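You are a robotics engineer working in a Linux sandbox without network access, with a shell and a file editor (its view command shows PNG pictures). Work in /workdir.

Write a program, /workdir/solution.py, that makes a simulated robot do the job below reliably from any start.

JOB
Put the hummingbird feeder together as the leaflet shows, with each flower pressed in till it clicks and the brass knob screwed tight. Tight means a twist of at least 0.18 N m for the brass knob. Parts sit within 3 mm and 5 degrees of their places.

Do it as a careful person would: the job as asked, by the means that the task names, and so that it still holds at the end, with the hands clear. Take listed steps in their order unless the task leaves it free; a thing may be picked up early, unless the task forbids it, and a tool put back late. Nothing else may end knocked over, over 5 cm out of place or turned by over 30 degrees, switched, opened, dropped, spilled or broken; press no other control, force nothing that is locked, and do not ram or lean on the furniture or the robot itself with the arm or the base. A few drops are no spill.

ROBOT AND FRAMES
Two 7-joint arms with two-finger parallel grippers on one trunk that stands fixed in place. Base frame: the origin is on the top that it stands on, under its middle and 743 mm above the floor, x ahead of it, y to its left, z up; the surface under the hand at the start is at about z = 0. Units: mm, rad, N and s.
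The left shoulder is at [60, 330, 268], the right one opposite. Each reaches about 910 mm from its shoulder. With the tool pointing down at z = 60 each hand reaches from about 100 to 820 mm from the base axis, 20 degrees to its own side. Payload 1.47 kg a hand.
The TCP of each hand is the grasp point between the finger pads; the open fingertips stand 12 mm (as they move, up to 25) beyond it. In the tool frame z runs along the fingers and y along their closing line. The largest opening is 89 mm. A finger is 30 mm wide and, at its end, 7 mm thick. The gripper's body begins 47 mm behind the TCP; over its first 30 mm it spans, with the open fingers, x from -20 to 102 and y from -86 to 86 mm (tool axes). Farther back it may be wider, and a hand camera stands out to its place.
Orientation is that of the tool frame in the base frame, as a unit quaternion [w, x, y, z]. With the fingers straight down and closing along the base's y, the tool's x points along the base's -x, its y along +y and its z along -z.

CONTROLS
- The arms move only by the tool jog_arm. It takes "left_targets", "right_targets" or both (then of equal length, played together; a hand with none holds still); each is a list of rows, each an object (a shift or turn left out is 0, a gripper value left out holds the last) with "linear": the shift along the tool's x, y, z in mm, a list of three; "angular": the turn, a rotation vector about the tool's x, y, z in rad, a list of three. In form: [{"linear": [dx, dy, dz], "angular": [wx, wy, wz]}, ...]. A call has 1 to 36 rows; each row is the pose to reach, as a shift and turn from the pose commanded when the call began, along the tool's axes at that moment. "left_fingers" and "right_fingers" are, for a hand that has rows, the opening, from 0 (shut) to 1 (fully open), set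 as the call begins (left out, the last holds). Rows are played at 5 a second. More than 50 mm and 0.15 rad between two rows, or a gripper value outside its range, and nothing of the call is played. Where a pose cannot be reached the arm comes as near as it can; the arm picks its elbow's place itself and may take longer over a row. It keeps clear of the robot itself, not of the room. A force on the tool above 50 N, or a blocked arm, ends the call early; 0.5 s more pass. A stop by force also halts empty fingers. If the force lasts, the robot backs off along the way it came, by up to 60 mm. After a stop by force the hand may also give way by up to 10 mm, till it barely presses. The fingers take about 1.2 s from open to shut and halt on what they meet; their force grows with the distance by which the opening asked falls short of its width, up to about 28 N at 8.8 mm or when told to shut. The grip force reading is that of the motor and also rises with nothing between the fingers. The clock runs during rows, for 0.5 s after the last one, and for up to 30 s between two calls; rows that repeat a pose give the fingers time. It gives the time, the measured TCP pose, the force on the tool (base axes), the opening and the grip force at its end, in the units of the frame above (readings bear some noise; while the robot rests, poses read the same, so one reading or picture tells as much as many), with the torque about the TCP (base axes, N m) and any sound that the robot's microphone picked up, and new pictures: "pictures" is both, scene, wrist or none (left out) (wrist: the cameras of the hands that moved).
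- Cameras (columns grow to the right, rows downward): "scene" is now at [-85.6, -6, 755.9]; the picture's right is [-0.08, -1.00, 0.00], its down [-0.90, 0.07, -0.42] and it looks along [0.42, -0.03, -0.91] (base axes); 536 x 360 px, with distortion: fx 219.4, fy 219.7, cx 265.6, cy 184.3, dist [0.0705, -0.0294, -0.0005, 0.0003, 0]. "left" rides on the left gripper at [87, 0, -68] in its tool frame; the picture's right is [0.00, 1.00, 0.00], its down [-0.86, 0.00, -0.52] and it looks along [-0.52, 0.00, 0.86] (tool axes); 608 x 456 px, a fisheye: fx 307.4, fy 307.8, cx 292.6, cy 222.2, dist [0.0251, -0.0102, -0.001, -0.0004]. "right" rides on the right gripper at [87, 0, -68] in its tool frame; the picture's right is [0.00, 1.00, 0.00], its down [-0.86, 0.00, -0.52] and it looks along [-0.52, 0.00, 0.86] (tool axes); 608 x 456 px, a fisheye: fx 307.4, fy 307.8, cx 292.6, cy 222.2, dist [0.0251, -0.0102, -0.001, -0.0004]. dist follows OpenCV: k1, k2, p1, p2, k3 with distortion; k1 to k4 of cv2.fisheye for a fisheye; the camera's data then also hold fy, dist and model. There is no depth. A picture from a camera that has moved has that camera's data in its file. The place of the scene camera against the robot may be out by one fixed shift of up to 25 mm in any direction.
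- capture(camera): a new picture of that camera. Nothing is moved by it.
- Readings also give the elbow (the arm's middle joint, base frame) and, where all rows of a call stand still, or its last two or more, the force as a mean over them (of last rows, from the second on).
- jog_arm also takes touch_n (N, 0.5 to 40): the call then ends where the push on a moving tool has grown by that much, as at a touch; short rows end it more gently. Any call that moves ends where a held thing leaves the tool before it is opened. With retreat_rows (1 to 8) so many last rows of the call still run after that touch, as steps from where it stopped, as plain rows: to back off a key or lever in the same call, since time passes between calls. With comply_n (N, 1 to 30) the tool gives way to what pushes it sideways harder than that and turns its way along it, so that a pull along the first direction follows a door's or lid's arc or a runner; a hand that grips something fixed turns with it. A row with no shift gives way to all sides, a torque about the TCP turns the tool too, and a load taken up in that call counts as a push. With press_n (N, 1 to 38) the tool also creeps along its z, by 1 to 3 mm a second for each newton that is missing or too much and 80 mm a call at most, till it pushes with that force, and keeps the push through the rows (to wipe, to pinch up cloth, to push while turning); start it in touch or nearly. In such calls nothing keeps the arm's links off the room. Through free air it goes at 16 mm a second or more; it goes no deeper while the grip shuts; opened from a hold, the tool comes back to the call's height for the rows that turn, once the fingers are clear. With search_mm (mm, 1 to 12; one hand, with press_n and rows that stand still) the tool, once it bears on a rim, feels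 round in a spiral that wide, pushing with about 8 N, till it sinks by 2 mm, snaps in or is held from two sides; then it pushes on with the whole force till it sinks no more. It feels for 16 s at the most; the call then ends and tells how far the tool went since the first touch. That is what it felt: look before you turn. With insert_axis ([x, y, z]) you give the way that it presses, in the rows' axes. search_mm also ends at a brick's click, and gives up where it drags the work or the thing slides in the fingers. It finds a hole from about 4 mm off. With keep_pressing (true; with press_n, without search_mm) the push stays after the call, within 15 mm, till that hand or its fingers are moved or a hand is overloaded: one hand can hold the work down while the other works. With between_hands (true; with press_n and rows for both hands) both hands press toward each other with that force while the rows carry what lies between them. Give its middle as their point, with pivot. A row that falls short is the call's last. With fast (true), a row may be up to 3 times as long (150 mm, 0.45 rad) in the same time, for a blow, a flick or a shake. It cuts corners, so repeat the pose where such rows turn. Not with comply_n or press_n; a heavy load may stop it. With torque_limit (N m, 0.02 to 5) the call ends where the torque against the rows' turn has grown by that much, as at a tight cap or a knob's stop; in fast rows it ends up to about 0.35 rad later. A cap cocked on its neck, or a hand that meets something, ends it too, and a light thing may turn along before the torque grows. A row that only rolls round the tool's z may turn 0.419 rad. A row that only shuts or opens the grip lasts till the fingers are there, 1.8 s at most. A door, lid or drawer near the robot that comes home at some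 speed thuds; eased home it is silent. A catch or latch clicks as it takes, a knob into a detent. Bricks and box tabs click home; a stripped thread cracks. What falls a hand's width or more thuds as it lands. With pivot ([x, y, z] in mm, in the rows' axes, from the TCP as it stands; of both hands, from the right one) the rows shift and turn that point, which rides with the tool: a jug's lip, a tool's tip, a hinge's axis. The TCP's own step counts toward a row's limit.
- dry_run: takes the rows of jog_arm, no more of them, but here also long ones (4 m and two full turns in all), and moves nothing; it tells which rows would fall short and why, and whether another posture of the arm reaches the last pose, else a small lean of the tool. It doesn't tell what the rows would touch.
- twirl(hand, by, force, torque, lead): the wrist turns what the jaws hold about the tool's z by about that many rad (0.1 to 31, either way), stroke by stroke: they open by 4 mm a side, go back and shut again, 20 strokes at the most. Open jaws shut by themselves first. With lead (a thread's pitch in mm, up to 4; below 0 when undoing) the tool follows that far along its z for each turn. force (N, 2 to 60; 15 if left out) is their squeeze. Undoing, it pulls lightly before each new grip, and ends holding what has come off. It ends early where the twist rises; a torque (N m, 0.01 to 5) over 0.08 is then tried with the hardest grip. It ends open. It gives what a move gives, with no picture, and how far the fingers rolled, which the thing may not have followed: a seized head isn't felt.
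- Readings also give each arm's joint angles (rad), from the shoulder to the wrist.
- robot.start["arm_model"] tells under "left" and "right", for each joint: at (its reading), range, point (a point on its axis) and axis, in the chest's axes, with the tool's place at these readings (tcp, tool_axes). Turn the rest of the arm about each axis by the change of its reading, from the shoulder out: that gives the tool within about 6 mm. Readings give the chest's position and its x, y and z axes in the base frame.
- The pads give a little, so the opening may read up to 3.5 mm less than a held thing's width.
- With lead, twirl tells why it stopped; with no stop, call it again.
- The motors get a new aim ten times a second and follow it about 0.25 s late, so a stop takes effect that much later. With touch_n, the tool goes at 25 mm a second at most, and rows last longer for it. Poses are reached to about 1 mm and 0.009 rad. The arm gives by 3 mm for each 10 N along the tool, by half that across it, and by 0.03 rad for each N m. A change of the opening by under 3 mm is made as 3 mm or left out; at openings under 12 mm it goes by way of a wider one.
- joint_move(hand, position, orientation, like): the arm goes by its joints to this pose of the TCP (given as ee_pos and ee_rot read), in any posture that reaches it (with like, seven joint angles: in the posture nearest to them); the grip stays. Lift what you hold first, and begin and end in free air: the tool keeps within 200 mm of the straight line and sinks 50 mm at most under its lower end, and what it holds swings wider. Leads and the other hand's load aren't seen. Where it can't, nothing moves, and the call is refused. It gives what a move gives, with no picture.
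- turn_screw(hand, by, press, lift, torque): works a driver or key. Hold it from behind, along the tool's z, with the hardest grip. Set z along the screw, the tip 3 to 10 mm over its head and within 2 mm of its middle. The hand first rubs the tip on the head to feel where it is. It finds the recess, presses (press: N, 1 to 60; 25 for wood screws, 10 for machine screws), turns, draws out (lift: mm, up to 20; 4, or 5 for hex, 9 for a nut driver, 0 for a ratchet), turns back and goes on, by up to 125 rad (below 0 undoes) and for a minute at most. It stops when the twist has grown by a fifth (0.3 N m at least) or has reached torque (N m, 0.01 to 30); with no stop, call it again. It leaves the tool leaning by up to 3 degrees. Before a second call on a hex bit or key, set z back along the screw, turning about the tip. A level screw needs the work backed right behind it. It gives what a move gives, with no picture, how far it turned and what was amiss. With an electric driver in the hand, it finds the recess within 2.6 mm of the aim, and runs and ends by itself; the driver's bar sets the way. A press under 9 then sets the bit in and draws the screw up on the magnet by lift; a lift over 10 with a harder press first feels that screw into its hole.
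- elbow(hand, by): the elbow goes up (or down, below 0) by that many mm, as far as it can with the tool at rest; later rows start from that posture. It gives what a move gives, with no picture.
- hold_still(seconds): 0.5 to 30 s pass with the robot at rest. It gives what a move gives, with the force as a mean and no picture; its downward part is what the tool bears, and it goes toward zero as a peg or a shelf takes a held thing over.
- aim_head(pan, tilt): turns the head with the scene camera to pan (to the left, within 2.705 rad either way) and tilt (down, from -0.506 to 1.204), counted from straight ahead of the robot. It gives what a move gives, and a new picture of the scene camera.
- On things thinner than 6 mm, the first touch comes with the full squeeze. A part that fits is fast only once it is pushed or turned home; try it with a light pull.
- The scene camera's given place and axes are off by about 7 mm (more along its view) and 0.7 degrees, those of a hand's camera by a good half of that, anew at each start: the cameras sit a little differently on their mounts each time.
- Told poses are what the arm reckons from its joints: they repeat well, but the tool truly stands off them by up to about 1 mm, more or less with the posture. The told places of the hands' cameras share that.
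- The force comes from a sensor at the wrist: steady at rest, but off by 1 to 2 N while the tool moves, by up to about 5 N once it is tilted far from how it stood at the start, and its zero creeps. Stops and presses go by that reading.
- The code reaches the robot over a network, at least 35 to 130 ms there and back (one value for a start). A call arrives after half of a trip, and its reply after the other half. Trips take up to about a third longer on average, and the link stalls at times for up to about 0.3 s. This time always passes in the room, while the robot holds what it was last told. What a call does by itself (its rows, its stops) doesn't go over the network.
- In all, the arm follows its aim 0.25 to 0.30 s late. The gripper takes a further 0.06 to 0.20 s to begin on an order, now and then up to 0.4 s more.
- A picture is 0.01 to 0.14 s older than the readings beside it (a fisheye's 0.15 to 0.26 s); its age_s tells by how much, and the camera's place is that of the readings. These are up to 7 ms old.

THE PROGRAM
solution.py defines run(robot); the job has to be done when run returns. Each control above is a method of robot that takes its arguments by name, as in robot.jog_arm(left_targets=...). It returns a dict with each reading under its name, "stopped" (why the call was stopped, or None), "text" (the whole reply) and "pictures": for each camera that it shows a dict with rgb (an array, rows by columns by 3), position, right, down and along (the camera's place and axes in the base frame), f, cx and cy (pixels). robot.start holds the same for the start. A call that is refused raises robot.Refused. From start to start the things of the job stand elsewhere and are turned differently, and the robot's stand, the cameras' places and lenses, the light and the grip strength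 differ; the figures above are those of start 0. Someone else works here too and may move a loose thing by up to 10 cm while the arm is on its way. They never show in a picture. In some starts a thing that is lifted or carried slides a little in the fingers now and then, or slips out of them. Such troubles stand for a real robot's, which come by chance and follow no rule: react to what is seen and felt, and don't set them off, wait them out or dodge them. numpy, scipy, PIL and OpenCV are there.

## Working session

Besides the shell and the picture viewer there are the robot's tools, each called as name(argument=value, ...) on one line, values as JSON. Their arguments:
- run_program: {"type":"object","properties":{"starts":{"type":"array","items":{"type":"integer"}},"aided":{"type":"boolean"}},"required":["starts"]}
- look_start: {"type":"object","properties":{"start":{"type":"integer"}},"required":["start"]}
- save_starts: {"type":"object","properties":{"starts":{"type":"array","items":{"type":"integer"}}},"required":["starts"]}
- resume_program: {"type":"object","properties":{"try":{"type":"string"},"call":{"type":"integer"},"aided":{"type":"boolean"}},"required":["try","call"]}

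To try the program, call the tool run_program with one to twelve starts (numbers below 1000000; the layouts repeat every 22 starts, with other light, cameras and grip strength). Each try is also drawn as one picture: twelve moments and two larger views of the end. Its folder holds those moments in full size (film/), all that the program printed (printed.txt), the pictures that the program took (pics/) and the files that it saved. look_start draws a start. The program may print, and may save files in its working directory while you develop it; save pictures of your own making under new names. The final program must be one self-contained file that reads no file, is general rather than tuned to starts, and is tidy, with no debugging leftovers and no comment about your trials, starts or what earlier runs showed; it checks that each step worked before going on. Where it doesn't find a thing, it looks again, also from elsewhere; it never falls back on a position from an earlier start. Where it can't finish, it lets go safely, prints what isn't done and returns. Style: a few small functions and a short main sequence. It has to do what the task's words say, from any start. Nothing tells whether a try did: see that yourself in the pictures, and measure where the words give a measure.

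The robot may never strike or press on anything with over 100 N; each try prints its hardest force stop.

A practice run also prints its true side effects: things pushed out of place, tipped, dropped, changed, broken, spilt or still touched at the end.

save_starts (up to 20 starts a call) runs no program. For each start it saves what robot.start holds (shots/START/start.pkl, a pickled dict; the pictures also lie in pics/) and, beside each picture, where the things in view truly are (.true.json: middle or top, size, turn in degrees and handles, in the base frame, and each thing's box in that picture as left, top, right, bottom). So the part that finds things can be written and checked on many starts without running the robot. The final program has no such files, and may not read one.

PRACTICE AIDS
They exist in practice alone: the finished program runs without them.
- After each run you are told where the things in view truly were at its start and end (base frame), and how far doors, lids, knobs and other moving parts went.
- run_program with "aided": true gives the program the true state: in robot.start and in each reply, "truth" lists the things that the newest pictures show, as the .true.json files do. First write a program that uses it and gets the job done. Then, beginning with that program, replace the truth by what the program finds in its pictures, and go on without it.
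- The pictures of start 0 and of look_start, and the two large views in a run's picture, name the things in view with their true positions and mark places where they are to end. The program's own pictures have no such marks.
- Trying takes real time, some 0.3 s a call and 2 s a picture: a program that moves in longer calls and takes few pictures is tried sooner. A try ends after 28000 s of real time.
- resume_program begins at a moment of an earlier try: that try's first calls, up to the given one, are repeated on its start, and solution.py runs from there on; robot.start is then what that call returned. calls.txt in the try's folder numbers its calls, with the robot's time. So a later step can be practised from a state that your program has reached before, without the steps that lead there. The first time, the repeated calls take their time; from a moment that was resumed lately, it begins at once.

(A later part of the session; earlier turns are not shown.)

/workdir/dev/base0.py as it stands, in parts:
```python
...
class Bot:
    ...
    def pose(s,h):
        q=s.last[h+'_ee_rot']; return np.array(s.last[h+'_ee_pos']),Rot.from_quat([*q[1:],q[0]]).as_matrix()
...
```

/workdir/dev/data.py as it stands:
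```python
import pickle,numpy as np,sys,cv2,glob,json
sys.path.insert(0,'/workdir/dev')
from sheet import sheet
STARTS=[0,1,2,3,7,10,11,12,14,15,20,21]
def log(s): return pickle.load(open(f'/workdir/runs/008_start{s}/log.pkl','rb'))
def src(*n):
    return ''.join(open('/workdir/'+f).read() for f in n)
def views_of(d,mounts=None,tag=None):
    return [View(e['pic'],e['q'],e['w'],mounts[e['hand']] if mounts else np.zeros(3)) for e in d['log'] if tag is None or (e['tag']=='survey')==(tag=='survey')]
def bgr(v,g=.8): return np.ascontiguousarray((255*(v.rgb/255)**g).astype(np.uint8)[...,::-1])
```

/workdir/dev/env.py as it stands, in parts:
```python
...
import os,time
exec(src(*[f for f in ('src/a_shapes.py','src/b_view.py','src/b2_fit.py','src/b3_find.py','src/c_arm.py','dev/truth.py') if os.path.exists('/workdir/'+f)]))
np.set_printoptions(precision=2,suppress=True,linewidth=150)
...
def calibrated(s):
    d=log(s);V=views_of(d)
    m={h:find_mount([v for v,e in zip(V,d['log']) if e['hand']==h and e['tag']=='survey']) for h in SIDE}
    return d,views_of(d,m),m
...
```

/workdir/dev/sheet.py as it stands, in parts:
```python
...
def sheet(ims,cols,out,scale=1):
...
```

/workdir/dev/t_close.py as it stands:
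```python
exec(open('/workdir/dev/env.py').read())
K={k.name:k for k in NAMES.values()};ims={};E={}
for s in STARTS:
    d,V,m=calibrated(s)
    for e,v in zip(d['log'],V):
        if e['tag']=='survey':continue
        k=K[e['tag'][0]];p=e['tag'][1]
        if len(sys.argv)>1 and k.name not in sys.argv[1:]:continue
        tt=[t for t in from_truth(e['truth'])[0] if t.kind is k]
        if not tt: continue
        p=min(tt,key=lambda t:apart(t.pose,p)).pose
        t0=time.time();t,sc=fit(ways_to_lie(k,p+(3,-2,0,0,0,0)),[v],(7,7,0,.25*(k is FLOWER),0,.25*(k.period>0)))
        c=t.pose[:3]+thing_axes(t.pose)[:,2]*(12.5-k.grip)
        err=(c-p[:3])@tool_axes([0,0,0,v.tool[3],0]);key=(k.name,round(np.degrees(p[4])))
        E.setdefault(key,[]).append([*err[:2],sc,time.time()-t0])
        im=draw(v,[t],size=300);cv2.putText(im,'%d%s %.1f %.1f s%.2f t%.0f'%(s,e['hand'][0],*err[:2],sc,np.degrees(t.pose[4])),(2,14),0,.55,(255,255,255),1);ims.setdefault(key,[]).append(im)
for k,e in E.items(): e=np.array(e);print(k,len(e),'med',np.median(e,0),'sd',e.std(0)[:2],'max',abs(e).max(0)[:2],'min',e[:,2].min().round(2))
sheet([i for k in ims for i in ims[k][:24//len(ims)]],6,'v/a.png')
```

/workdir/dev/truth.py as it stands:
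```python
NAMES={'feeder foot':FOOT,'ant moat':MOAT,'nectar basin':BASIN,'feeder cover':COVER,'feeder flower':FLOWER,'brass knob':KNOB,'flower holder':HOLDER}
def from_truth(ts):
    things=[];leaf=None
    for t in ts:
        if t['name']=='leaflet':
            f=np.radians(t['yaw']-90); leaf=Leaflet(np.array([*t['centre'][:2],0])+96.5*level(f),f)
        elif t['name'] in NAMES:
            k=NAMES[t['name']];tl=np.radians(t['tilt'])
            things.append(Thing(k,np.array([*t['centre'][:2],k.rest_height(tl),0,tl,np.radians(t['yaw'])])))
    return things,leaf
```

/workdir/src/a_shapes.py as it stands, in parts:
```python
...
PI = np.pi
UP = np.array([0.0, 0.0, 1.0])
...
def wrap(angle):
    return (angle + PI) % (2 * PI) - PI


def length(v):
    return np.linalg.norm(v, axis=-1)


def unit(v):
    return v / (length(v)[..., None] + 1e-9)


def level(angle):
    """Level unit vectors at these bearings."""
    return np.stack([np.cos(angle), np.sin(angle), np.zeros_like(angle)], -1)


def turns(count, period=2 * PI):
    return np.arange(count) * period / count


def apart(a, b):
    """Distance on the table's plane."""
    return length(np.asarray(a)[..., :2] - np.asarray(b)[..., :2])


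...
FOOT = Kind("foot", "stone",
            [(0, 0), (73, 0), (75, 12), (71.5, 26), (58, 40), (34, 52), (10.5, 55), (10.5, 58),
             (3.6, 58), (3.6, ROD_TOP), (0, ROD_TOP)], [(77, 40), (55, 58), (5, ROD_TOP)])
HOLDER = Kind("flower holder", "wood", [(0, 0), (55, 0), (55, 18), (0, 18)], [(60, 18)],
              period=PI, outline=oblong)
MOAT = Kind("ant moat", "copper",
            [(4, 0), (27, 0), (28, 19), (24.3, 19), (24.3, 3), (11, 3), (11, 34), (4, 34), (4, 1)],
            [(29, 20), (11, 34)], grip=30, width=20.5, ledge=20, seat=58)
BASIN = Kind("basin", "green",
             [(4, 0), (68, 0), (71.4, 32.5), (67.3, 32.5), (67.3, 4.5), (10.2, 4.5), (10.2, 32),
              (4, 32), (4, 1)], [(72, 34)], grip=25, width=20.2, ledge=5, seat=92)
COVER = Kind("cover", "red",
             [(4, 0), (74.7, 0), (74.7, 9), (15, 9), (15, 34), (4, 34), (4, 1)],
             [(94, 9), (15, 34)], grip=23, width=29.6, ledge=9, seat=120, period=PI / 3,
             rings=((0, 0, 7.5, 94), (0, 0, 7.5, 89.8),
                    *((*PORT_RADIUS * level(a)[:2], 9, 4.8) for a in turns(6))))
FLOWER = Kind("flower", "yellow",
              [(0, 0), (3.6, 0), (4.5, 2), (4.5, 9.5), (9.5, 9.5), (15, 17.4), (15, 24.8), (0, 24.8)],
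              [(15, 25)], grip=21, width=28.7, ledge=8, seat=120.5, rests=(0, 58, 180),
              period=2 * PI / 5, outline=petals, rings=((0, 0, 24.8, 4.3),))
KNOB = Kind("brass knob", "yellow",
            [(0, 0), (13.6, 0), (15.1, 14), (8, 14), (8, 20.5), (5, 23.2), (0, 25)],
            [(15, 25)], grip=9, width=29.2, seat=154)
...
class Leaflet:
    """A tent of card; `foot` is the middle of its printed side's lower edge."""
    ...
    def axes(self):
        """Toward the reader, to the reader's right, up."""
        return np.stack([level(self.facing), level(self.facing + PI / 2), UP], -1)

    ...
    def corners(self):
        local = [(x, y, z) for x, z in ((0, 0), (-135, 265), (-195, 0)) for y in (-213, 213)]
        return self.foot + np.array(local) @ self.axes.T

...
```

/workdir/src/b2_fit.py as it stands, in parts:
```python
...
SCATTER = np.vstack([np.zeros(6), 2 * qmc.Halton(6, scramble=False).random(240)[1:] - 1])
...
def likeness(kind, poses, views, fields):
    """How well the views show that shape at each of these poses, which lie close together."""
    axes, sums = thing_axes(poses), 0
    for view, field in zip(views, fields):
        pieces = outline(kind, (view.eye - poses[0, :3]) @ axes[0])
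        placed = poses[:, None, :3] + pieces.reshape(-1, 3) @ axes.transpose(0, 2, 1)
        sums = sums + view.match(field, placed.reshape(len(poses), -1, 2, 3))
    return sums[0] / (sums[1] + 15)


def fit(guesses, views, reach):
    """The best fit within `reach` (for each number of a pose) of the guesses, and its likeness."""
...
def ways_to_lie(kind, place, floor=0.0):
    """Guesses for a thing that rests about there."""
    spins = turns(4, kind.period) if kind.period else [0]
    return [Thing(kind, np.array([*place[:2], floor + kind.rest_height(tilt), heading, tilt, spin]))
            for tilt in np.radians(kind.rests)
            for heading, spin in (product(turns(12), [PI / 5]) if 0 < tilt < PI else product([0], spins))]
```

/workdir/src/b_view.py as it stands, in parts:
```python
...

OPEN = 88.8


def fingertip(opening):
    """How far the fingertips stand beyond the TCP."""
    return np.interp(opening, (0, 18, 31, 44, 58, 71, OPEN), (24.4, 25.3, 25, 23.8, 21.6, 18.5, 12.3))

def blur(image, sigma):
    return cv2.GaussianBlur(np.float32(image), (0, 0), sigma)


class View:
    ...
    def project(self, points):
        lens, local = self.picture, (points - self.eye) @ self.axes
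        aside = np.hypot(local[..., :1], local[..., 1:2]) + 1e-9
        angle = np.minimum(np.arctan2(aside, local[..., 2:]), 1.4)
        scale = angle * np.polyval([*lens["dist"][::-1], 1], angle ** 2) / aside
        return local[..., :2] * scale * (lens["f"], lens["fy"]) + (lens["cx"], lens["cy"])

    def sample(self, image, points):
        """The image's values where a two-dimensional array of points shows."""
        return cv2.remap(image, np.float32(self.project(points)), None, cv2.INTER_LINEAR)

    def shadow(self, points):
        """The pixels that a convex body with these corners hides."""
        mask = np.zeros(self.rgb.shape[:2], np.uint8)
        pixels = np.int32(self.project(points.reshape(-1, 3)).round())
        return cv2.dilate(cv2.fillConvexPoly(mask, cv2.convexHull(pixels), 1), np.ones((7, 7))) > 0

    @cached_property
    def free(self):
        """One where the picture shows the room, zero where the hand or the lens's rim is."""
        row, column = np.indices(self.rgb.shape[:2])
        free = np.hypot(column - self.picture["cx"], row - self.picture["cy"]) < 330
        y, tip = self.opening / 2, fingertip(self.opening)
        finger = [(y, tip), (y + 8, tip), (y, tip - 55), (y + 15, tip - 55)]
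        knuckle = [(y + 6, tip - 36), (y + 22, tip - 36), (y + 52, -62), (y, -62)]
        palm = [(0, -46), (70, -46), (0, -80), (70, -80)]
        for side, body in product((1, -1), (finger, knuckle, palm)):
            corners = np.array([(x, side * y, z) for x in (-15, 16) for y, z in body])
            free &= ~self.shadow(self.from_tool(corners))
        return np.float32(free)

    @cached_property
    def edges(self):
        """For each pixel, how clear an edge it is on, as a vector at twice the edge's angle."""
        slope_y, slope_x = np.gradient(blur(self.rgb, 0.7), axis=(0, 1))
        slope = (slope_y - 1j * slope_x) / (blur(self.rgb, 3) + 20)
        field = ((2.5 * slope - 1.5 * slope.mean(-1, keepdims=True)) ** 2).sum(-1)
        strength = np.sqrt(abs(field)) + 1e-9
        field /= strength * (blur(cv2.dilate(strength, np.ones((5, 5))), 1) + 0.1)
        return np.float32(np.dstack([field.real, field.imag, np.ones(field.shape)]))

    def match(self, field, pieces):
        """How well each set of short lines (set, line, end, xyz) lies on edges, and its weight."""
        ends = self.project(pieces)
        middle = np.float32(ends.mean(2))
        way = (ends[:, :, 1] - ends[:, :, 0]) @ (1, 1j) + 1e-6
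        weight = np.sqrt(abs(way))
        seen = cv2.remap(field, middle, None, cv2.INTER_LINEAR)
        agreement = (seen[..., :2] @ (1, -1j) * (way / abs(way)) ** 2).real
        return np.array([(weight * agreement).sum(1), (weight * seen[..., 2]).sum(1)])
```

View /workdir/v/a.png

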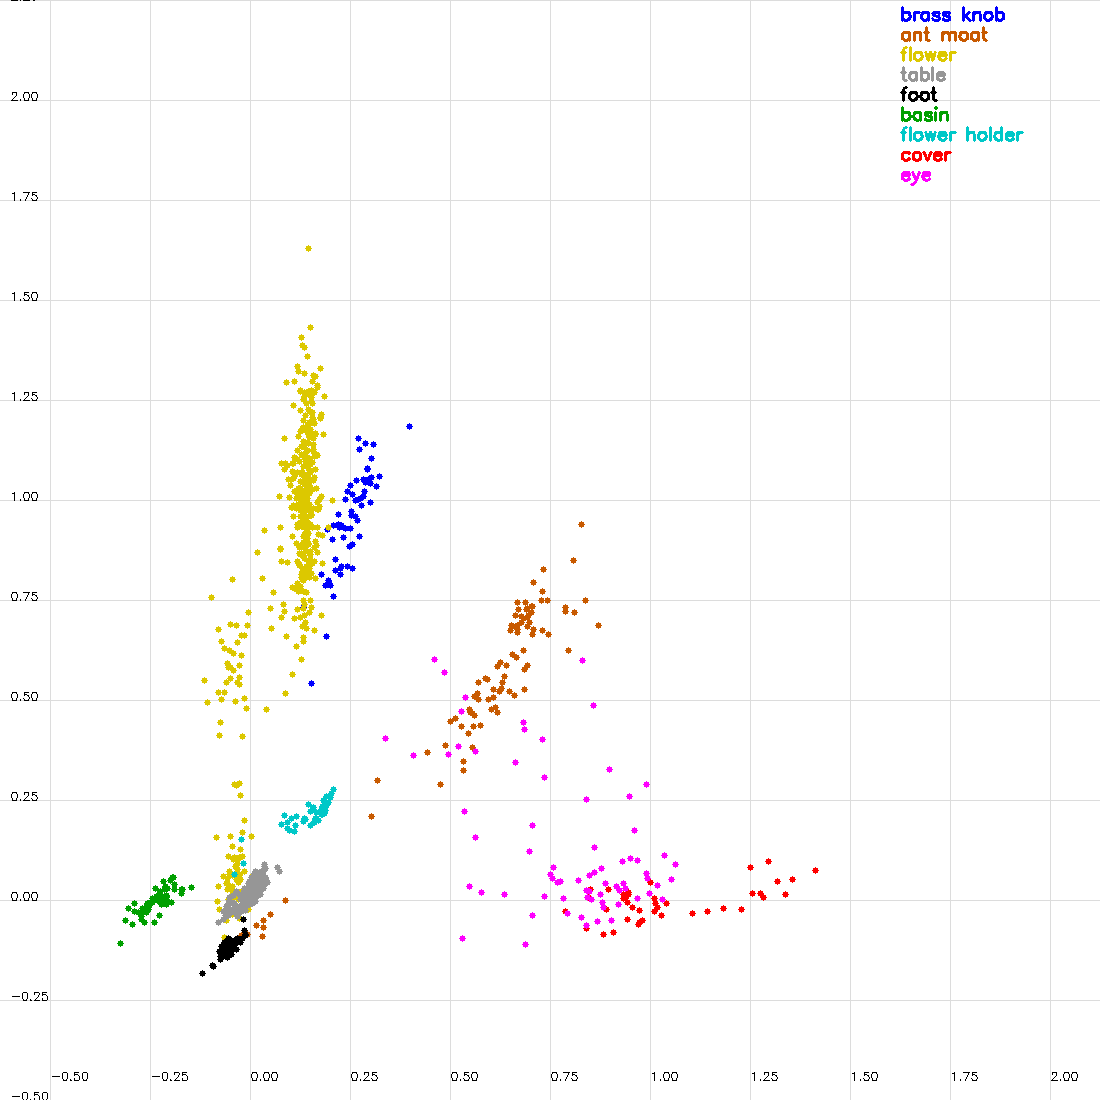

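```bash
cd /workdir && python3 - <<'E'
s=open('src/b_view.py').read()
s=s.replace('''OPEN = 88.8
''','''OPEN = 88.8
# Middle and spread of log(red / green) and log(green / blue), counted from the table's own.
TINTS = {"yellow": ((0.15, 1.15), (0.27, 0.72)), "copper": ((0.82, 0.72), (0.45, 0.36)),
         "red": ((1.1, 0), (0.62, 0.28)), "green": ((-0.27, -0.02), (0.14, 0.13)),
         "wood": ((0.17, 0.24), (0.1, 0.1)), "stone": ((-0.06, -0.14), (0.14, 0.1))}
''')
s=s.replace('''    def match(self''','''    @cached_property
    def tint(self):
        tint = -np.diff(np.log(blur(self.rgb, 0.8) + 6))
        dull = (self.free > 0) & (abs(tint - (0.06, 0.1)) < (0.2, 0.3)).all(-1)
        return tint - np.median(tint[dull], 0)

    @cached_property
    def colours(self):
        """How much each pixel is of each of the TINTS; stone has to be speckled too."""
        middle, spread = np.float32(list(TINTS.values())).transpose(1, 0, 2)
        colours = np.clip(1.5 - (((self.tint[:, :, None] - middle) / spread) ** 2).sum(-1), 0, 1)
        speckle = blur(length(self.edges[..., :2]), 4) - length(blur(self.edges[..., :2], 4))
        colours[..., -1] *= np.clip(6 * speckle - 0.9, 0, 1)
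        return colours

    def match(self''')
open('src/b_view.py','w').write(s)
E
python3 - <<'E'
exec(open('/workdir/dev/env.py').read())
acc=0;W=0;ims=[];RED=0
for s in STARTS:
    d,V,m=calibrated(s);leaf=from_truth(d['truth'])[1]
    S,U=np.mgrid[317:-20:-.5,-230:230:.5];P=leaf.foot+np.dstack([-.454*S,U,.891*S])@leaf.axes.T
    for v in V[:10]:
        if (unit(v.eye-P[330,460])@leaf.axes)@(.891,0,.454)<.5: continue
        w=v.sample(v.free,P)[...,None];acc=acc+w*v.sample(v.rgb,P);W=W+w;RED=RED+w*v.sample(v.colours,P)
    G=np.dstack([*np.mgrid[1000:-60:-4,900:-900:-4],np.full((265,450),18)])
    w=np.array([v.sample(v.free,G)*(400/length(G-v.eye))**4 for v in V[:10]])[...,None]
    M=(w*np.array([v.sample(v.colours,G) for v in V[:10]])).sum(0)/(w.sum(0)+.02)
    ims.append(np.uint8(np.clip(M@np.array([(0,255,255),(0,110,255),(60,0,255),(0,255,0),(255,150,0),(255,255,255)]),0,255)))
im=np.uint8(np.clip(1.5*acc/W,0,255))[...,::-1].copy()
for u in range(-200,201,50):
    for t in range(0,301,50): cv2.circle(im,(2*(u+230),2*(317-t)),3,(255,0,0),-1)
sheet([im,np.uint8(255*(RED/W)[...,[0,1,2]])],2,'v/b.png');sheet(ims,4,'v/a.png')
E
```

```text
<stdin>:13: RuntimeWarning: invalid value encountered in divide
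<stdin>:13: RuntimeWarning: invalid value encountered in cast
<stdin>:16: RuntimeWarning: invalid value encountered in divide
<stdin>:16: RuntimeWarning: invalid value encountered in cast
```

View /workdir/v/a.png

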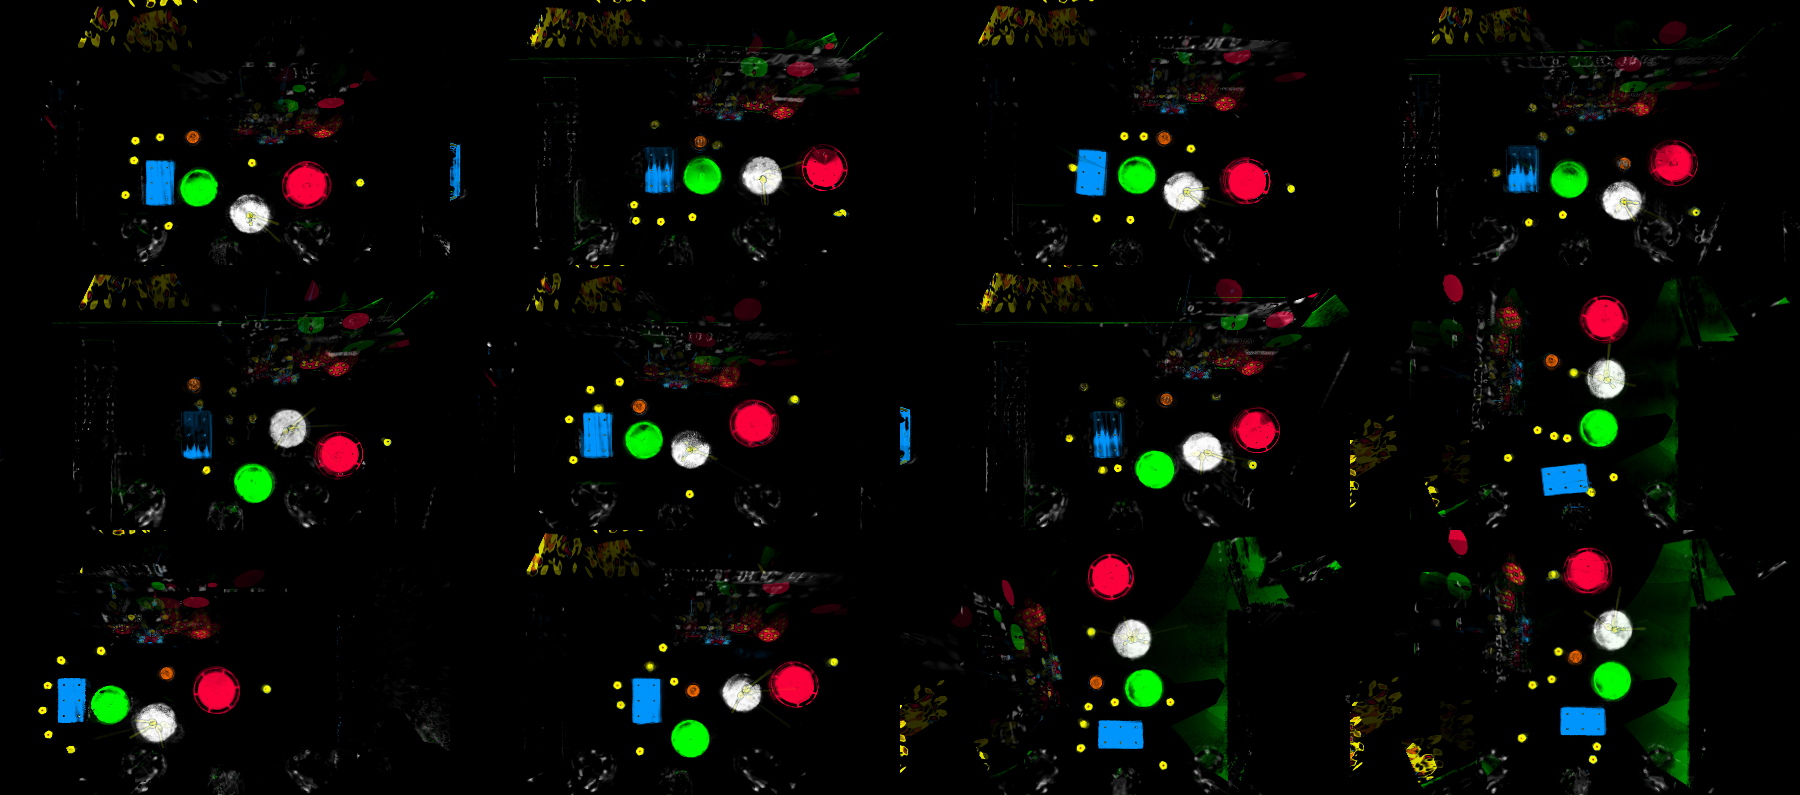

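View /workdir/v/b.png

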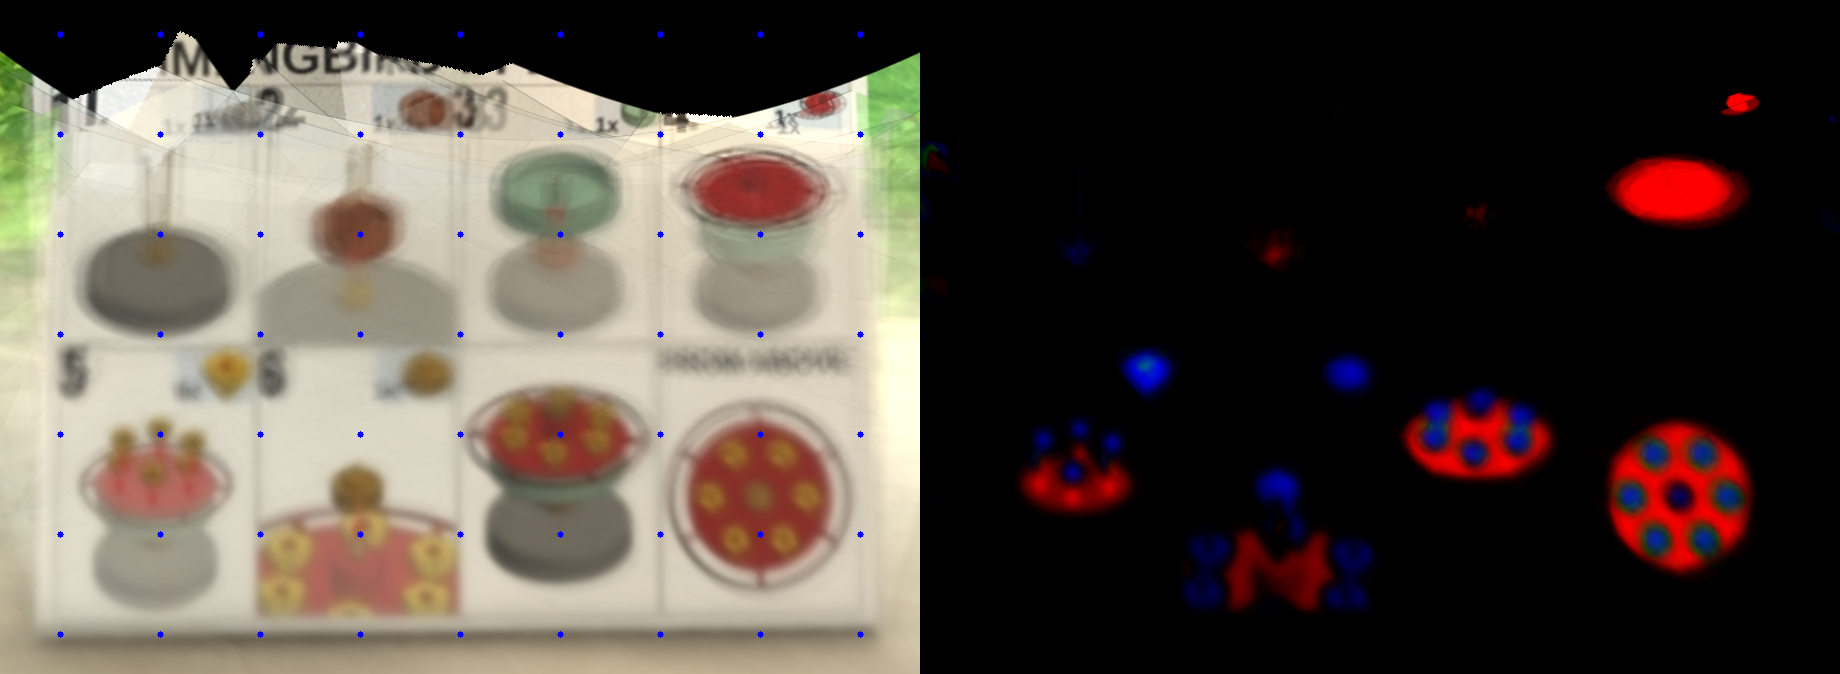

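```bash
cd /workdir && python3 - <<'E'
s=open('src/b_view.py').read()
s=s.replace('''"wood": ((0.17, 0.24), (0.1, 0.1)), "stone": ((-0.06, -0.14), (0.14, 0.1))}''','''"wood": ((0.17, 0.24), (0.11, 0.1)), "table": ((0, 0), (0.16, 0.2)),
         "stone": ((-0.06, -0.14), (0.14, 0.1))}''')
a=s.index('    @cached_property\n    def colours');b=s.index('    def match')
s=s[:a]+'''    def colour(self, name):
        """How much each pixel is of that colour; stone has to be speckled too."""
        middle, spread = np.float32(TINTS[name])
        amount = np.clip(1.5 - length((self.tint - middle) / spread) ** 2, 0, 1)
        if name == "stone":
            speckle = blur(length(self.edges[..., :2]), 4) - length(blur(self.edges[..., :2], 4))
            amount *= np.clip(6 * speckle - 0.9, 0, 1)
        return amount

    def hide(self, corners):
        self.free[self.shadow(np.linspace(corners[:, None], corners, 6))] = 0

'''+s[b:]
open('src/b_view.py','w').write(s)
s=open('src/b2_fit.py').read()
s=s.replace('''        sums = sums + view.match(field, placed.reshape(len(poses), -1, 2, 3))
''','''        total, weight = view.match(field, placed.reshape(len(poses), -1, 2, 3))
        if kind is FLOWER and unit(view.eye - poses[0, :3]) @ axes[0, :, 2] > 0.2:
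            red_eye = view.sample(view.tint, poses[None, :, :3] + 3.8 * axes[..., 2])[0, :, 0]
            total += weight * np.clip(red_eye - 0.36, -0.12, 0.08)
        sums = sums + np.array([total, weight])
''')
open('src/b2_fit.py','w').write(s)
E
cat > src/b3_find.py <<'E'
# ---------------------------------------------------------------- finding things on the table

CELL = 4
GRID = np.mgrid[-40:960:CELL, -860:861:CELL, 0:1].reshape(3, 250, -1).transpose(1, 2, 0)
# The red pictures on the leaflet: middle (to the right, up the sheet), half width, half height.
LEAFLET_REDS = ((150, 69, 37, 37), (50, 98, 37, 21), (-52, 33, 50, 25), (-152, 77, 31, 16),
                (148, 222, 33, 17), (-52, 202, 21, 18))


def blend(views, points, measure):
    """What the views together show at these points; near ones count most, and glare little."""
    sums = 0
    for view in views:
        weight = view.free * np.clip((235 - view.rgb.min(-1)) / 40, 0.1, 1)
        seen = view.sample(np.dstack([measure(view) * weight, weight]), points)
        sums = sums + seen * (400 / length(points - view.eye))[..., None] ** 4
    return sums[..., 0] / (sums[..., 1] + 0.03)


def disc_mean(image, inner, outer):
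    reach = int(outer / CELL)
    radius = CELL * np.hypot(*np.mgrid[-reach:reach + 1, -reach:reach + 1])
    disc = np.float32((radius >= inner) & (radius <= outer))
    return cv2.filter2D(image, -1, disc / disc.sum())


def patches(views, colour, radius, height, ground="table"):
    """Places of round patches of one colour on another, the clearest first."""
    points = GRID + height * UP
    own = blend(views, points, lambda view: view.colour(colour))
    around = disc_mean(blend(views, points, lambda view: view.colour(ground)), radius, radius + 45)
    clear = disc_mean(own, 0, radius) - disc_mean(own, 1.3 * radius, 1.3 * radius + 12)
    clear *= np.clip(3 * around - 0.3, 0, 1)
    peaks = (clear > 0.12) & (clear == ndimage.maximum_filter(clear, int(3 * radius / CELL)))
    return points[peaks][np.argsort(-clear[peaks])]


def best_views(views, place):
    ring = (place + 25 * level(turns(8)))[None]
    return sorted(views, key=lambda v: length(v.eye - place) * (3 - 2 * v.sample(v.free, ring).mean()))[:3]


def find_leaflet(views):
    right, up = np.mgrid[-200:201:12, 10:250:12].reshape(2, -1)
    red = np.any([np.hypot((right - a) / w, (up - b) / h) < 1 for a, b, w, h in LEAFLET_REDS], 0)
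    sheet = np.column_stack([-0.454 * up, right, 0.891 * up])
    tries = [Leaflet(disc * (1, 1, 0) + 31 * level(facing) - 150 * level(facing + PI / 2), facing)
             for disc in patches(views, "red", 37, 61)[:8] for facing in turns(48)]
    for reach in (25, 10, 4, 0) if tries else ():
        points = np.array([leaflet.foot + sheet @ leaflet.axes.T for leaflet in tries])
        seen = blend(views, points, lambda view: np.clip(3 * view.tint[..., 0] - 0.2, 0, 1))
        scores = seen[:, red].mean(1) - 2 * seen[:, ~red].mean(1)
        best = tries[scores.argmax()]
        tries = [Leaflet(best.foot + (x, y, 0), best.facing + turn / 200)
                 for x, y, turn in reach * SCATTER[:, :3]]
    return (best, scores.max()) if tries else None


def recognise(kinds, place, views, floor=0.0, reach=8):
    """The thing of one of these kinds that rests about there, and how well it fits."""
    results = []
    for kind in kinds:
        turn = kind.period / 7
        results.append(fit(ways_to_lie(kind, place, floor), views, (reach, reach, 0, turn, 0, turn)))
    return max(results, key=lambda result: result[1]), [r[1] for r in results]


E
cat > dev/t_survey.py <<'E'
exec(open('/workdir/dev/env.py').read())
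for s in map(int,sys.argv[1:]):
    d,V,m=calibrated(s);V=V[:10];t0=time.time()
    T,leaf=from_truth({str(t['centre']):t for e in d['log'][:10] for t in e['truth']}.values())
    L,sc=find_leaflet(V);print('==',s,'leaf',(L.foot-leaf.foot)[:2],np.degrees(wrap(L.facing-leaf.facing)).round(1),round(sc,2),'t',round(time.time()-t0,1))
    for v in V:v.hide(L.corners)
    o=''
    for k in (FOOT,HOLDER,MOAT,BASIN,COVER):
        P=patches(V,k.colour,min(k.bulk[0][0],75),min(k.bulk[0][1],30));(t,sc),_=recognise([k],P[0],best_views(V,P[0]),reach=12)
        o+='%s n%d %.0f>%.1f s%.2f | '%(k.name[-6:],len(P),min(apart(P[0],u.pose) for u in T if u.kind is k),min(apart(t.pose,u.pose) for u in T if u.kind is k),sc)
    print(o,round(time.time()-t0,1));o=''
    for p in patches(V,'yellow',15,18)[:10]:
        u=min(T,key=lambda u:apart(u.pose,p))
        if u.kind is FOOT and apart(u.pose,p)<70:continue
        B=best_views(V,p);(t,sc),al=recognise([FLOWER,KNOB],p,B)
        ring=(t.pose[:3]+10*level(turns(12)))[None];hue=np.median(blend(B,ring,lambda v:v.tint[...,0]))/np.median(blend(B,ring,lambda v:v.tint[...,1]))
        ok=t.kind is u.kind and abs(t.pose[4]-u.pose[4])<.1 and apart(t.pose,u.pose)<10
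        o+='%s%s%.0f e%.0f f%.2f k%.2f h%.2f| '%('' if ok else '!!',u.kind.name[0],np.degrees(u.pose[4]),apart(t.pose,u.pose),*al,hue)
    print(o,round(time.time()-t0,1))
E
export OMP_NUM_THREADS=1; (python3 dev/t_survey.py 0 1 2 3 7 10 > v/1.txt 2>&1 & python3 dev/t_survey.py 11 12 14 15 20 21 > v/2.txt 2>&1; wait); cat v/1.txt v/2.txt
```

```text
== 0 leaf [1.75 0.71] 1.3 0.66 t 2.4
foot n1 1>0.5 s0.37 | holder n1 30>13.4 s0.36 | t moat n1 3>1.0 s0.53 | basin n1 2>0.8 s0.50 | cover n1 2>0.8 s0.47 |  9.0
f0 e2 f0.66 k0.36 h0.13| f0 e2 f0.52 k0.37 h0.14| b0 e1 f0.30 k0.40 h0.27| f0 e2 f0.69 k0.42 h0.14| f0 e1 f0.65 k0.39 h0.12| f0 e1 f0.65 k0.36 h0.13| f0 e2 f0.70 k0.35 h0.16|  21.5
== 1 leaf [ 3.76 -0.22] -0.2 0.71 t 2.0
foot n1 2>2.7 s0.22 | holder n1 32>15.3 s0.33 | t moat n1 1>2.3 s0.33 | basin n1 2>2.2 s0.38 | cover n1 1>2.8 s0.48 |  8.2
f0 e3 f0.67 k0.46 h0.11| f0 e2 f0.59 k0.45 h0.11| f0 e1 f0.67 k0.44 h0.09| f0 e2 f0.54 k0.41 h0.10| b0 e4 f0.33 k0.35 h0.28| !!f0 e3 f0.34 k0.27 h-0.04| f0 e3 f0.29 k0.24 h-0.03|  18.1
== 2 leaf [2.16 1.39] 0.9 0.71 t 2.0
foot n1 4>0.5 s0.29 | holder n1 32>16.6 s0.36 | t moat n1 5>0.9 s0.47 | basin n1 4>2.0 s0.51 | cover n1 2>1.2 s0.46 |  8.7
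f0 e1 f0.63 k0.46 h0.14| f0 e2 f0.62 k0.34 h0.15| f0 e2 f0.51 k0.35 h0.16| f0 e2 f0.54 k0.40 h0.15| f0 e2 f0.63 k0.35 h0.14| b0 e2 f0.32 k0.45 h0.30| f58 e6 f0.40 k0.30 h0.13|  22.2
== 3 leaf [2.16 1.97] 0.0 0.69 t 2.0
foot n1 1>0.8 s0.34 | holder n1 40>27.2 s0.21 | t moat n1 5>0.5 s0.39 | basin n1 2>3.0 s0.35 | cover n1 2>1.0 s0.49 |  7.9
f0 e2 f0.68 k0.39 h0.12| !!f0 e4 f0.52 k0.47 h0.09| b0 e2 f0.34 k0.40 h0.27| !!f0 e4 f0.27 k0.27 h-0.02| f0 e4 f0.37 k0.20 h-0.12| f0 e4 f0.31 k0.26 h-0.09| f0 e4 f0.37 k0.22 h-0.15|  17.0
== 7 leaf [2.95 1.75] 0.3 0.67 t 1.9
foot n2 4>4.1 s0.22 | holder n1 48>33.6 s0.19 | t moat n1 4>3.3 s0.42 | basin n1 2>2.8 s0.36 | cover n1 2>3.1 s0.41 |  7.6
f0 e2 f0.49 k0.37 h0.10| b0 e4 f0.31 k0.38 h0.24| !!f0 e1 f0.16 k0.18 h0.19| f0 e5 f0.35 k0.21 h-0.11| f0 e3 f0.29 k0.21 h-0.07| !!f0 e1 f0.18 k0.18 h0.08|  18.2
== 10 leaf [ 3.04 -0.87] 0.1 0.72 t 2.6
foot n1 1>0.9 s0.33 | holder n1 32>33.3 s0.33 | t moat n1 6>2.2 s0.50 | basin n1 1>0.6 s0.49 | cover n1 1>1.2 s0.49 |  10.2
f0 e0 f0.59 k0.39 h0.15| f0 e1 f0.55 k0.37 h0.12| f0 e1 f0.49 k0.35 h0.12| f0 e2 f0.54 k0.36 h0.12| f0 e2 f0.68 k0.39 h0.12| b0 e1 f0.32 k0.52 h0.24| f58 e8 f0.36 k0.33 h0.12|  21.2
== 11 leaf [0.56 1.67] 0.3 0.72 t 2.6
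foot n1 5>0.5 s0.32 | holder n1 35>17.1 s0.27 | t moat n1 5>0.4 s0.48 | basin n1 2>1.0 s0.43 | cover n1 2>0.4 s0.49 |  9.4
f0 e2 f0.64 k0.42 h0.08| f180 e3 f0.48 k0.36 h0.08| f0 e2 f0.67 k0.32 h-0.01| b0 e1 f0.31 k0.36 h0.25| f180 e1 f0.34 k0.30 h0.01| f0 e3 f0.45 k0.23 h-0.36| f0 e0 f0.41 k0.20 h-0.22|  19.8
== 12 leaf [-0.81  1.59] 0.2 0.66 t 2.1
foot n1 6>3.7 s0.35 | holder n1 28>9.5 s0.38 | t moat n1 5>1.0 s0.46 | basin n3 3>3.4 s0.45 | cover n1 3>2.0 s0.46 |  8.7
f0 e1 f0.59 k0.44 h0.13| f0 e2 f0.55 k0.40 h0.15| f0 e3 f0.66 k0.42 h0.14| f0 e2 f0.57 k0.39 h0.14| f0 e1 f0.69 k0.37 h0.13| f58 e5 f0.41 k0.32 h0.15| b0 e2 f0.39 k0.46 h0.27|  18.5
== 14 leaf [ 1.64 -0.46] -0.0 0.73 t 2.0
foot n1 1>1.5 s0.35 | holder n1 28>13.4 s0.41 | t moat n1 3>0.7 s0.53 | basin n1 2>0.8 s0.41 | cover n1 0>0.6 s0.56 |  8.7
f0 e1 f0.52 k0.37 h0.14| f0 e1 f0.59 k0.42 h0.14| f0 e0 f0.70 k0.48 h0.14| f0 e0 f0.56 k0.36 h0.15| f0 e1 f0.62 k0.38 h0.16| b0 e2 f0.34 k0.47 h0.26| f0 e2 f0.46 k0.30 h0.18|  22.1
== 15 leaf [3.77 1.46] 0.9 0.73 t 2.1
foot n1 8>1.7 s0.29 | holder n1 32>16.9 s0.33 | t moat n1 5>2.2 s0.52 | basin n1 2>1.7 s0.43 | cover n1 2>0.5 s0.43 |  7.9
f0 e3 f0.65 k0.39 h0.14| f0 e2 f0.74 k0.35 h0.12| f0 e2 f0.61 k0.38 h0.13| f0 e1 f0.64 k0.41 h0.14| f0 e1 f0.64 k0.41 h0.14| b0 e2 f0.42 k0.51 h0.23| f180 e3 f0.53 k0.44 h0.13|  17.9
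== 20 leaf [-3.42  2.16] -0.1 0.65 t 2.1
foot n1 4>0.1 s0.31 | holder n1 28>13.3 s0.28 | t moat n1 2>0.4 s0.54 | basin n4 1>1.6 s0.45 | cover n1 2>2.2 s0.41 |  7.8
f0 e2 f0.66 k0.39 h0.13| f0 e1 f0.67 k0.35 h0.14| f0 e1 f0.58 k0.40 h0.14| f0 e2 f0.67 k0.39 h0.15| f0 e2 f0.69 k0.41 h0.12| b0 e0 f0.34 k0.48 h0.27| f180 e2 f0.46 k0.42 h0.12|  19.6
== 21 leaf [-2.4   5.27] 0.3 0.63 t 2.2
foot n1 2>3.3 s0.27 | holder n1 30>17.1 s0.42 | t moat n1 2>1.5 s0.44 | basin n6 2>1.9 s0.44 | cover n1 4>4.4 s0.32 |  8.4
f0 e2 f0.61 k0.41 h0.17| f0 e3 f0.61 k0.42 h0.15| f0 e1 f0.65 k0.32 h0.13| f0 e1 f0.44 k0.40 h0.14| f0 e3 f0.64 k0.33 h0.14| f0 e3 f0.65 k0.33 h0.16| b0 e4 f0.27 k0.30 h0.28| !!f0 e409 f0.16 k0.09 h-0.00|  20.3
```

```bash
cd /workdir && python3 - <<'E'
exec(open('/workdir/dev/env.py').read())
ims=[]
for s in (7,3,1,11):
    d,V,m=calibrated(s);V=V[:10]
    for t in from_truth(d['truth'])[0]:
        if t.kind is FLOWER and t.pose[0]>290:
            B=sorted(V,key=lambda v:length(v.eye-t.pose[:3])*(3-2*v.sample(v.free,t.pose[None,None,:3]).mean()))[:4]
            for v in B:
                im=cv2.resize(cv2.getRectSubPix(bgr(v,1),(50,50),tuple(v.project(t.pose[:3]))),None,fx=3,fy=3,interpolation=cv2.INTER_CUBIC)
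                c=np.median(v.sample(v.rgb,(t.pose[:3]+4*UP+9*level(turns(12)))[None])[0],0);o=np.median(v.sample(v.rgb,(t.pose[:3]+30*level(turns(12)))[None])[0],0)
                cv2.putText(im,'%d %d %d'%tuple(c),(2,12),0,.45,(255,0,0),1);cv2.putText(im,'%d %d %d'%tuple(o),(2,145),0,.45,(255,0,0),1);ims.append(im)
sheet(ims,12,'v/a.png')
E
```

```text
(no output)
```

View /workdir/v/a.png

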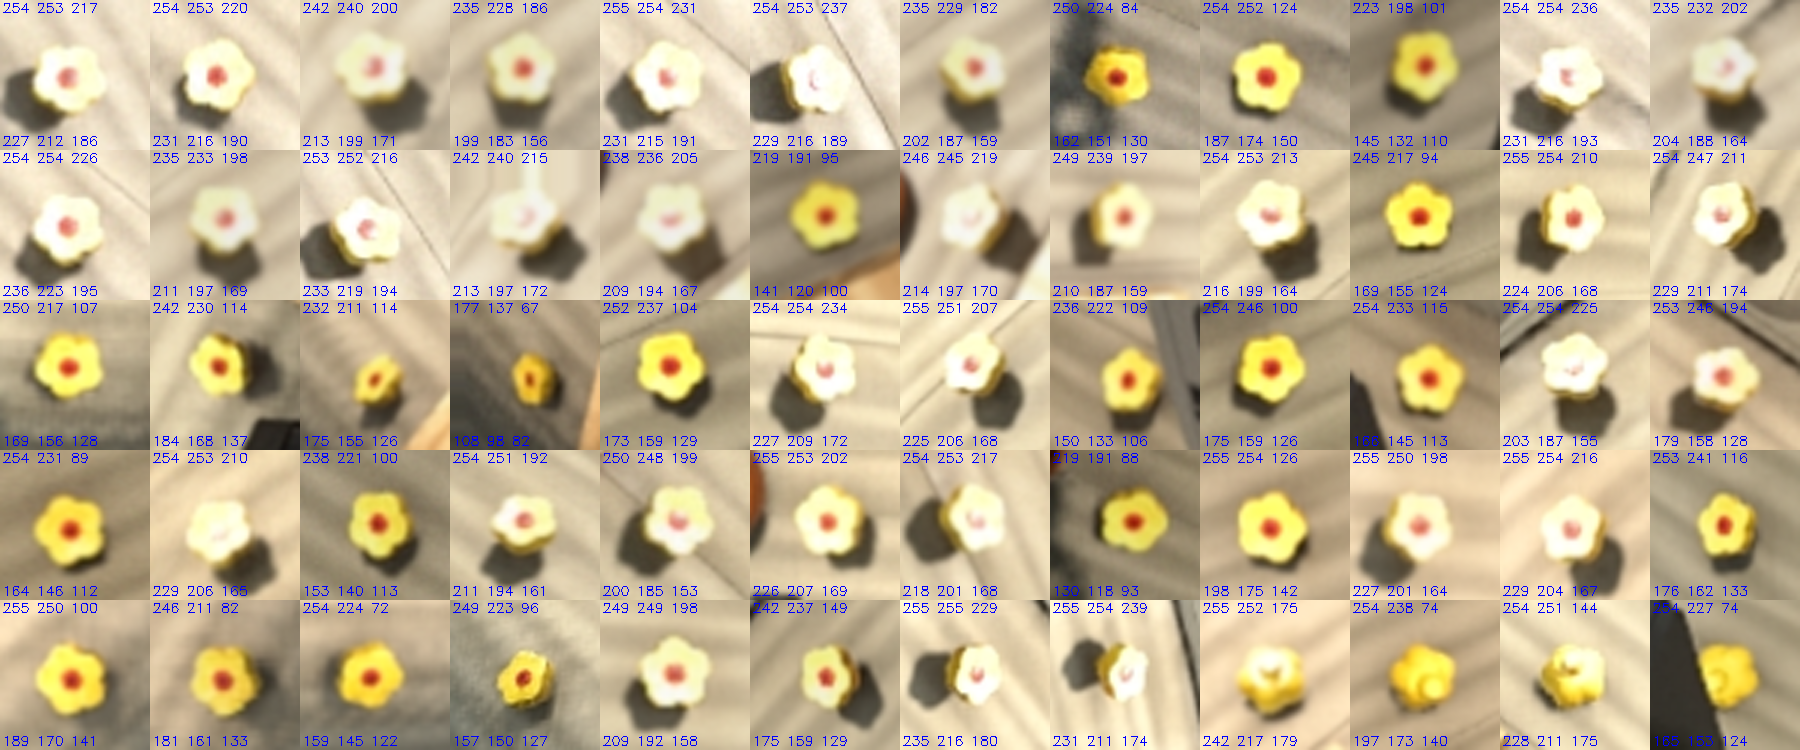

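```bash
cd /workdir && python3 - <<'E'
s=open('src/b_view.py').read()
s=s.replace('''        slope_y, slope_x = np.gradient(blur(self.rgb, 0.7), axis=(0, 1))
        slope = (slope_y - 1j * slope_x) / (blur(self.rgb, 3) + 20)
''','''        light = self.rgb * (1 + (self.rgb / 255) ** 5)
        slope_y, slope_x = np.gradient(blur(light, 0.7), axis=(0, 1))
        slope = (slope_y - 1j * slope_x) / (blur(light, 3) + 20)
''')
s=s.replace('''            amount *= np.clip(6 * speckle - 0.9, 0, 1)
''','''            amount *= np.clip(6 * speckle - 0.9, 0, 1)
        if name in ("yellow", "wood"):
            red, green = self.rgb[..., 0], self.rgb[..., 1]
            bleached = np.minimum((green - 215) / 15, (green + 14 - red) / 8)
            amount = np.maximum(amount, np.minimum(bleached, 0.7))
''').replace("stone has to be speckled too.","stone is speckled, and sun bleaches pale things.")
open('src/b_view.py','w').write(s)
s=open('src/b3_find.py').read()
s=s.replace('''        weight = view.free * np.clip((235 - view.rgb.min(-1)) / 40, 0.1, 1)
        seen = view.sample(np.dstack([measure(view) * weight, weight]), points)''','''        seen = view.sample(np.dstack([measure(view) * view.free, view.free]), points)''').replace("near ones count most, and glare little.","the near ones count most.")
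open('src/b3_find.py','w').write(s)
s=open('src/b2_fit.py').read()
s=s.replace("turns(4, kind.period) if kind.period else [0]","turns(round(kind.period / 0.28), kind.period) if kind.period else [0]")
open('src/b2_fit.py','w').write(s)
s=open('src/b3_find.py').read()
s=s.replace("turn = kind.period / 7","turn = 0.2 * (kind.period > 0)")
open('src/b3_find.py','w').write(s)
s=open('src/a_shapes.py').read()
s=s.replace("[(60, 18)]","[(88, 18)]")
open('src/a_shapes.py','w').write(s)
s=open('dev/t_survey.py').read()
s=s.replace("min(k.bulk[0][0],75)","min(k.bulk[0][0],85)").replace("reach=12","reach=22 if k is HOLDER else 10")
open('dev/t_survey.py','w').write(s)
E
export OMP_NUM_THREADS=1; (python3 dev/t_survey.py 1 3 10 > v/1.txt 2>&1 & python3 dev/t_survey.py 7 11 12 > v/2.txt 2>&1; wait); cat v/1.txt v/2.txt; python3 dev/t_close.py
```

```text
== 1 leaf [ 3.76 -0.22] -0.2 0.71 t 1.6
foot n1 2>2.8 s0.23 | holder n3 5>2.8 s0.52 | t moat n1 1>2.3 s0.36 | basin n1 2>2.3 s0.40 | cover n1 8>3.1 s0.52 |  6.9
f0 e3 f0.67 k0.46 h0.11| f0 e2 f0.58 k0.44 h0.11| f0 e1 f0.68 k0.44 h0.09| f0 e2 f0.54 k0.41 h0.10| b0 e4 f0.35 k0.36 h0.28| !!f0 e403 f0.09 k0.09 h2.13| f0 e2 f0.35 k0.27 h-0.58| !!f0 e3 f0.37 k0.30 h-0.05| !!f0 e372 f0.09 k0.12 h0.93| !!b0 e40 f0.12 k0.11 h31.31|  18.4
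== 3 leaf [2.16 1.97] 0.0 0.69 t 1.2
foot n1 1>0.6 s0.34 | holder n5 5>3.6 s0.48 | t moat n1 5>0.7 s0.43 | basin n1 2>3.1 s0.37 | cover n1 11>1.3 s0.55 |  6.0
f0 e2 f0.67 k0.38 h0.12| !!f0 e4 f0.51 k0.47 h0.09| b0 e1 f0.30 k0.35 h0.26| !!f0 e4 f0.32 k0.41 h0.02| f0 e4 f0.41 k0.22 h-0.23| f0 e3 f0.34 k0.27 h-0.09| f0 e4 f0.45 k0.24 h-0.26| !!b0 e39 f0.09 k0.12 h4.99| !!f0 e278 f0.10 k0.10 h-0.11|  17.8
== 10 leaf [ 3.04 -0.87] 0.1 0.72 t 1.2
foot n1 1>0.9 s0.34 | holder n1 4>1.4 s0.54 | t moat n1 6>2.3 s0.51 | basin n1 1>0.6 s0.50 | cover n1 9>1.2 s0.50 |  6.0
f0 e0 f0.60 k0.40 h0.15| f0 e1 f0.56 k0.38 h0.12| f0 e1 f0.50 k0.36 h0.12| f0 e2 f0.55 k0.37 h0.12| f0 e1 f0.69 k0.39 h0.12| b0 e1 f0.33 k0.52 h0.24| f58 e8 f0.36 k0.32 h0.12| !!b0 e392 f0.23 k0.08 h-7.23| !!f0 e379 f0.26 k0.08 h0.79|  17.4
== 7 leaf [2.95 1.75] 0.3 0.68 t 1.6
foot n2 4>3.8 s0.23 | holder n4 8>2.1 s0.45 | t moat n1 4>3.4 s0.46 | basin n1 2>2.8 s0.37 | cover n1 6>3.1 s0.45 |  6.9
f0 e2 f0.51 k0.37 h0.10| b0 e3 f0.33 k0.39 h0.24| !!f0 e1 f0.20 k0.22 h-0.17| f0 e5 f0.43 k0.26 h-0.18| f0 e3 f0.35 k0.22 h-0.11| !!f0 e1 f0.23 k0.23 h-0.15| f0 e2 f0.30 k0.21 h-0.30| !!f0 e419 f0.08 k0.11 h0.29| !!f0 e473 f0.12 k0.09 h0.54| !!f0 e365 f0.17 k0.14 h-0.33|  18.5
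== 11 leaf [0.56 1.67] 0.3 0.72 t 1.2
foot n1 5>0.4 s0.32 | holder n2 7>2.1 s0.52 | t moat n1 5>0.4 s0.50 | basin n1 2>1.1 s0.44 | cover n1 11>0.6 s0.56 |  5.9
f0 e2 f0.65 k0.40 h0.08| f0 e2 f0.73 k0.36 h-0.01| b0 e1 f0.30 k0.36 h0.25| f180 e3 f0.51 k0.36 h0.08| f0 e0 f0.48 k0.23 h-0.39| f180 e1 f0.42 k0.36 h-0.00| f0 e3 f0.55 k0.27 h-0.64| !!f0 e316 f0.11 k0.05 h3.21| !!c0 e419 f0.24 k0.09 h1.36| !!f0 e635 f0.22 k0.12 h-1.33|  19.1
== 12 leaf [-0.81  1.59] 0.2 0.66 t 1.3
foot n1 4>3.8 s0.35 | holder n1 5>3.4 s0.54 | t moat n1 5>0.9 s0.47 | basin n3 3>3.4 s0.45 | cover n1 12>2.1 s0.46 |  5.8
f0 e1 f0.60 k0.44 h0.13| f0 e2 f0.56 k0.39 h0.15| f0 e3 f0.66 k0.42 h0.14| f0 e2 f0.58 k0.39 h0.14| f0 e1 f0.69 k0.38 h0.13| f58 e5 f0.41 k0.33 h0.15| b0 e2 f0.39 k0.47 h0.27| !!f0 e380 f0.09 k0.08 h0.26| !!f0 e395 f0.05 k0.06 h-3.12| !!a0 e391 f0.08 k0.06 h-1.23|  17.5
('brass knob', 0) 24 med [-0.26 -0.28  0.49  0.09] sd [0.84 0.72] max [2.58 1.66] min 0.37
('cover', 0) 12 med [ 0.12 -0.3   0.62  0.44] sd [0.51 0.83] max [0.85 1.69] min 0.59
('foot', 0) 12 med [ 0.31 -0.28  0.39  0.14] sd [1.56 0.62] max [4.48 1.12] min 0.07
('basin', 0) 12 med [-1.17 -0.28  0.54  0.14] sd [1.04 0.78] max [2.3  1.34] min 0.5
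('ant moat', 0) 12 med [ 0.16 -0.31  0.58  0.14] sd [0.46 0.6 ] max [1.16 1.34] min 0.53
('flower', 0) 29 med [ 0.58 -0.3   0.69  0.39] sd [0.76 0.61] max [2.41 1.42] min 0.65
('flower', 58) 6 med [ 0.72 -0.39  0.51  0.41] sd [1.2  2.14] max [2.35 4.45] min 0.3
('flower', 180) 8 med [-0.41 -0.15  0.53  0.42] sd [0.36 0.36] max [1.11 1.04] min 0.5
```

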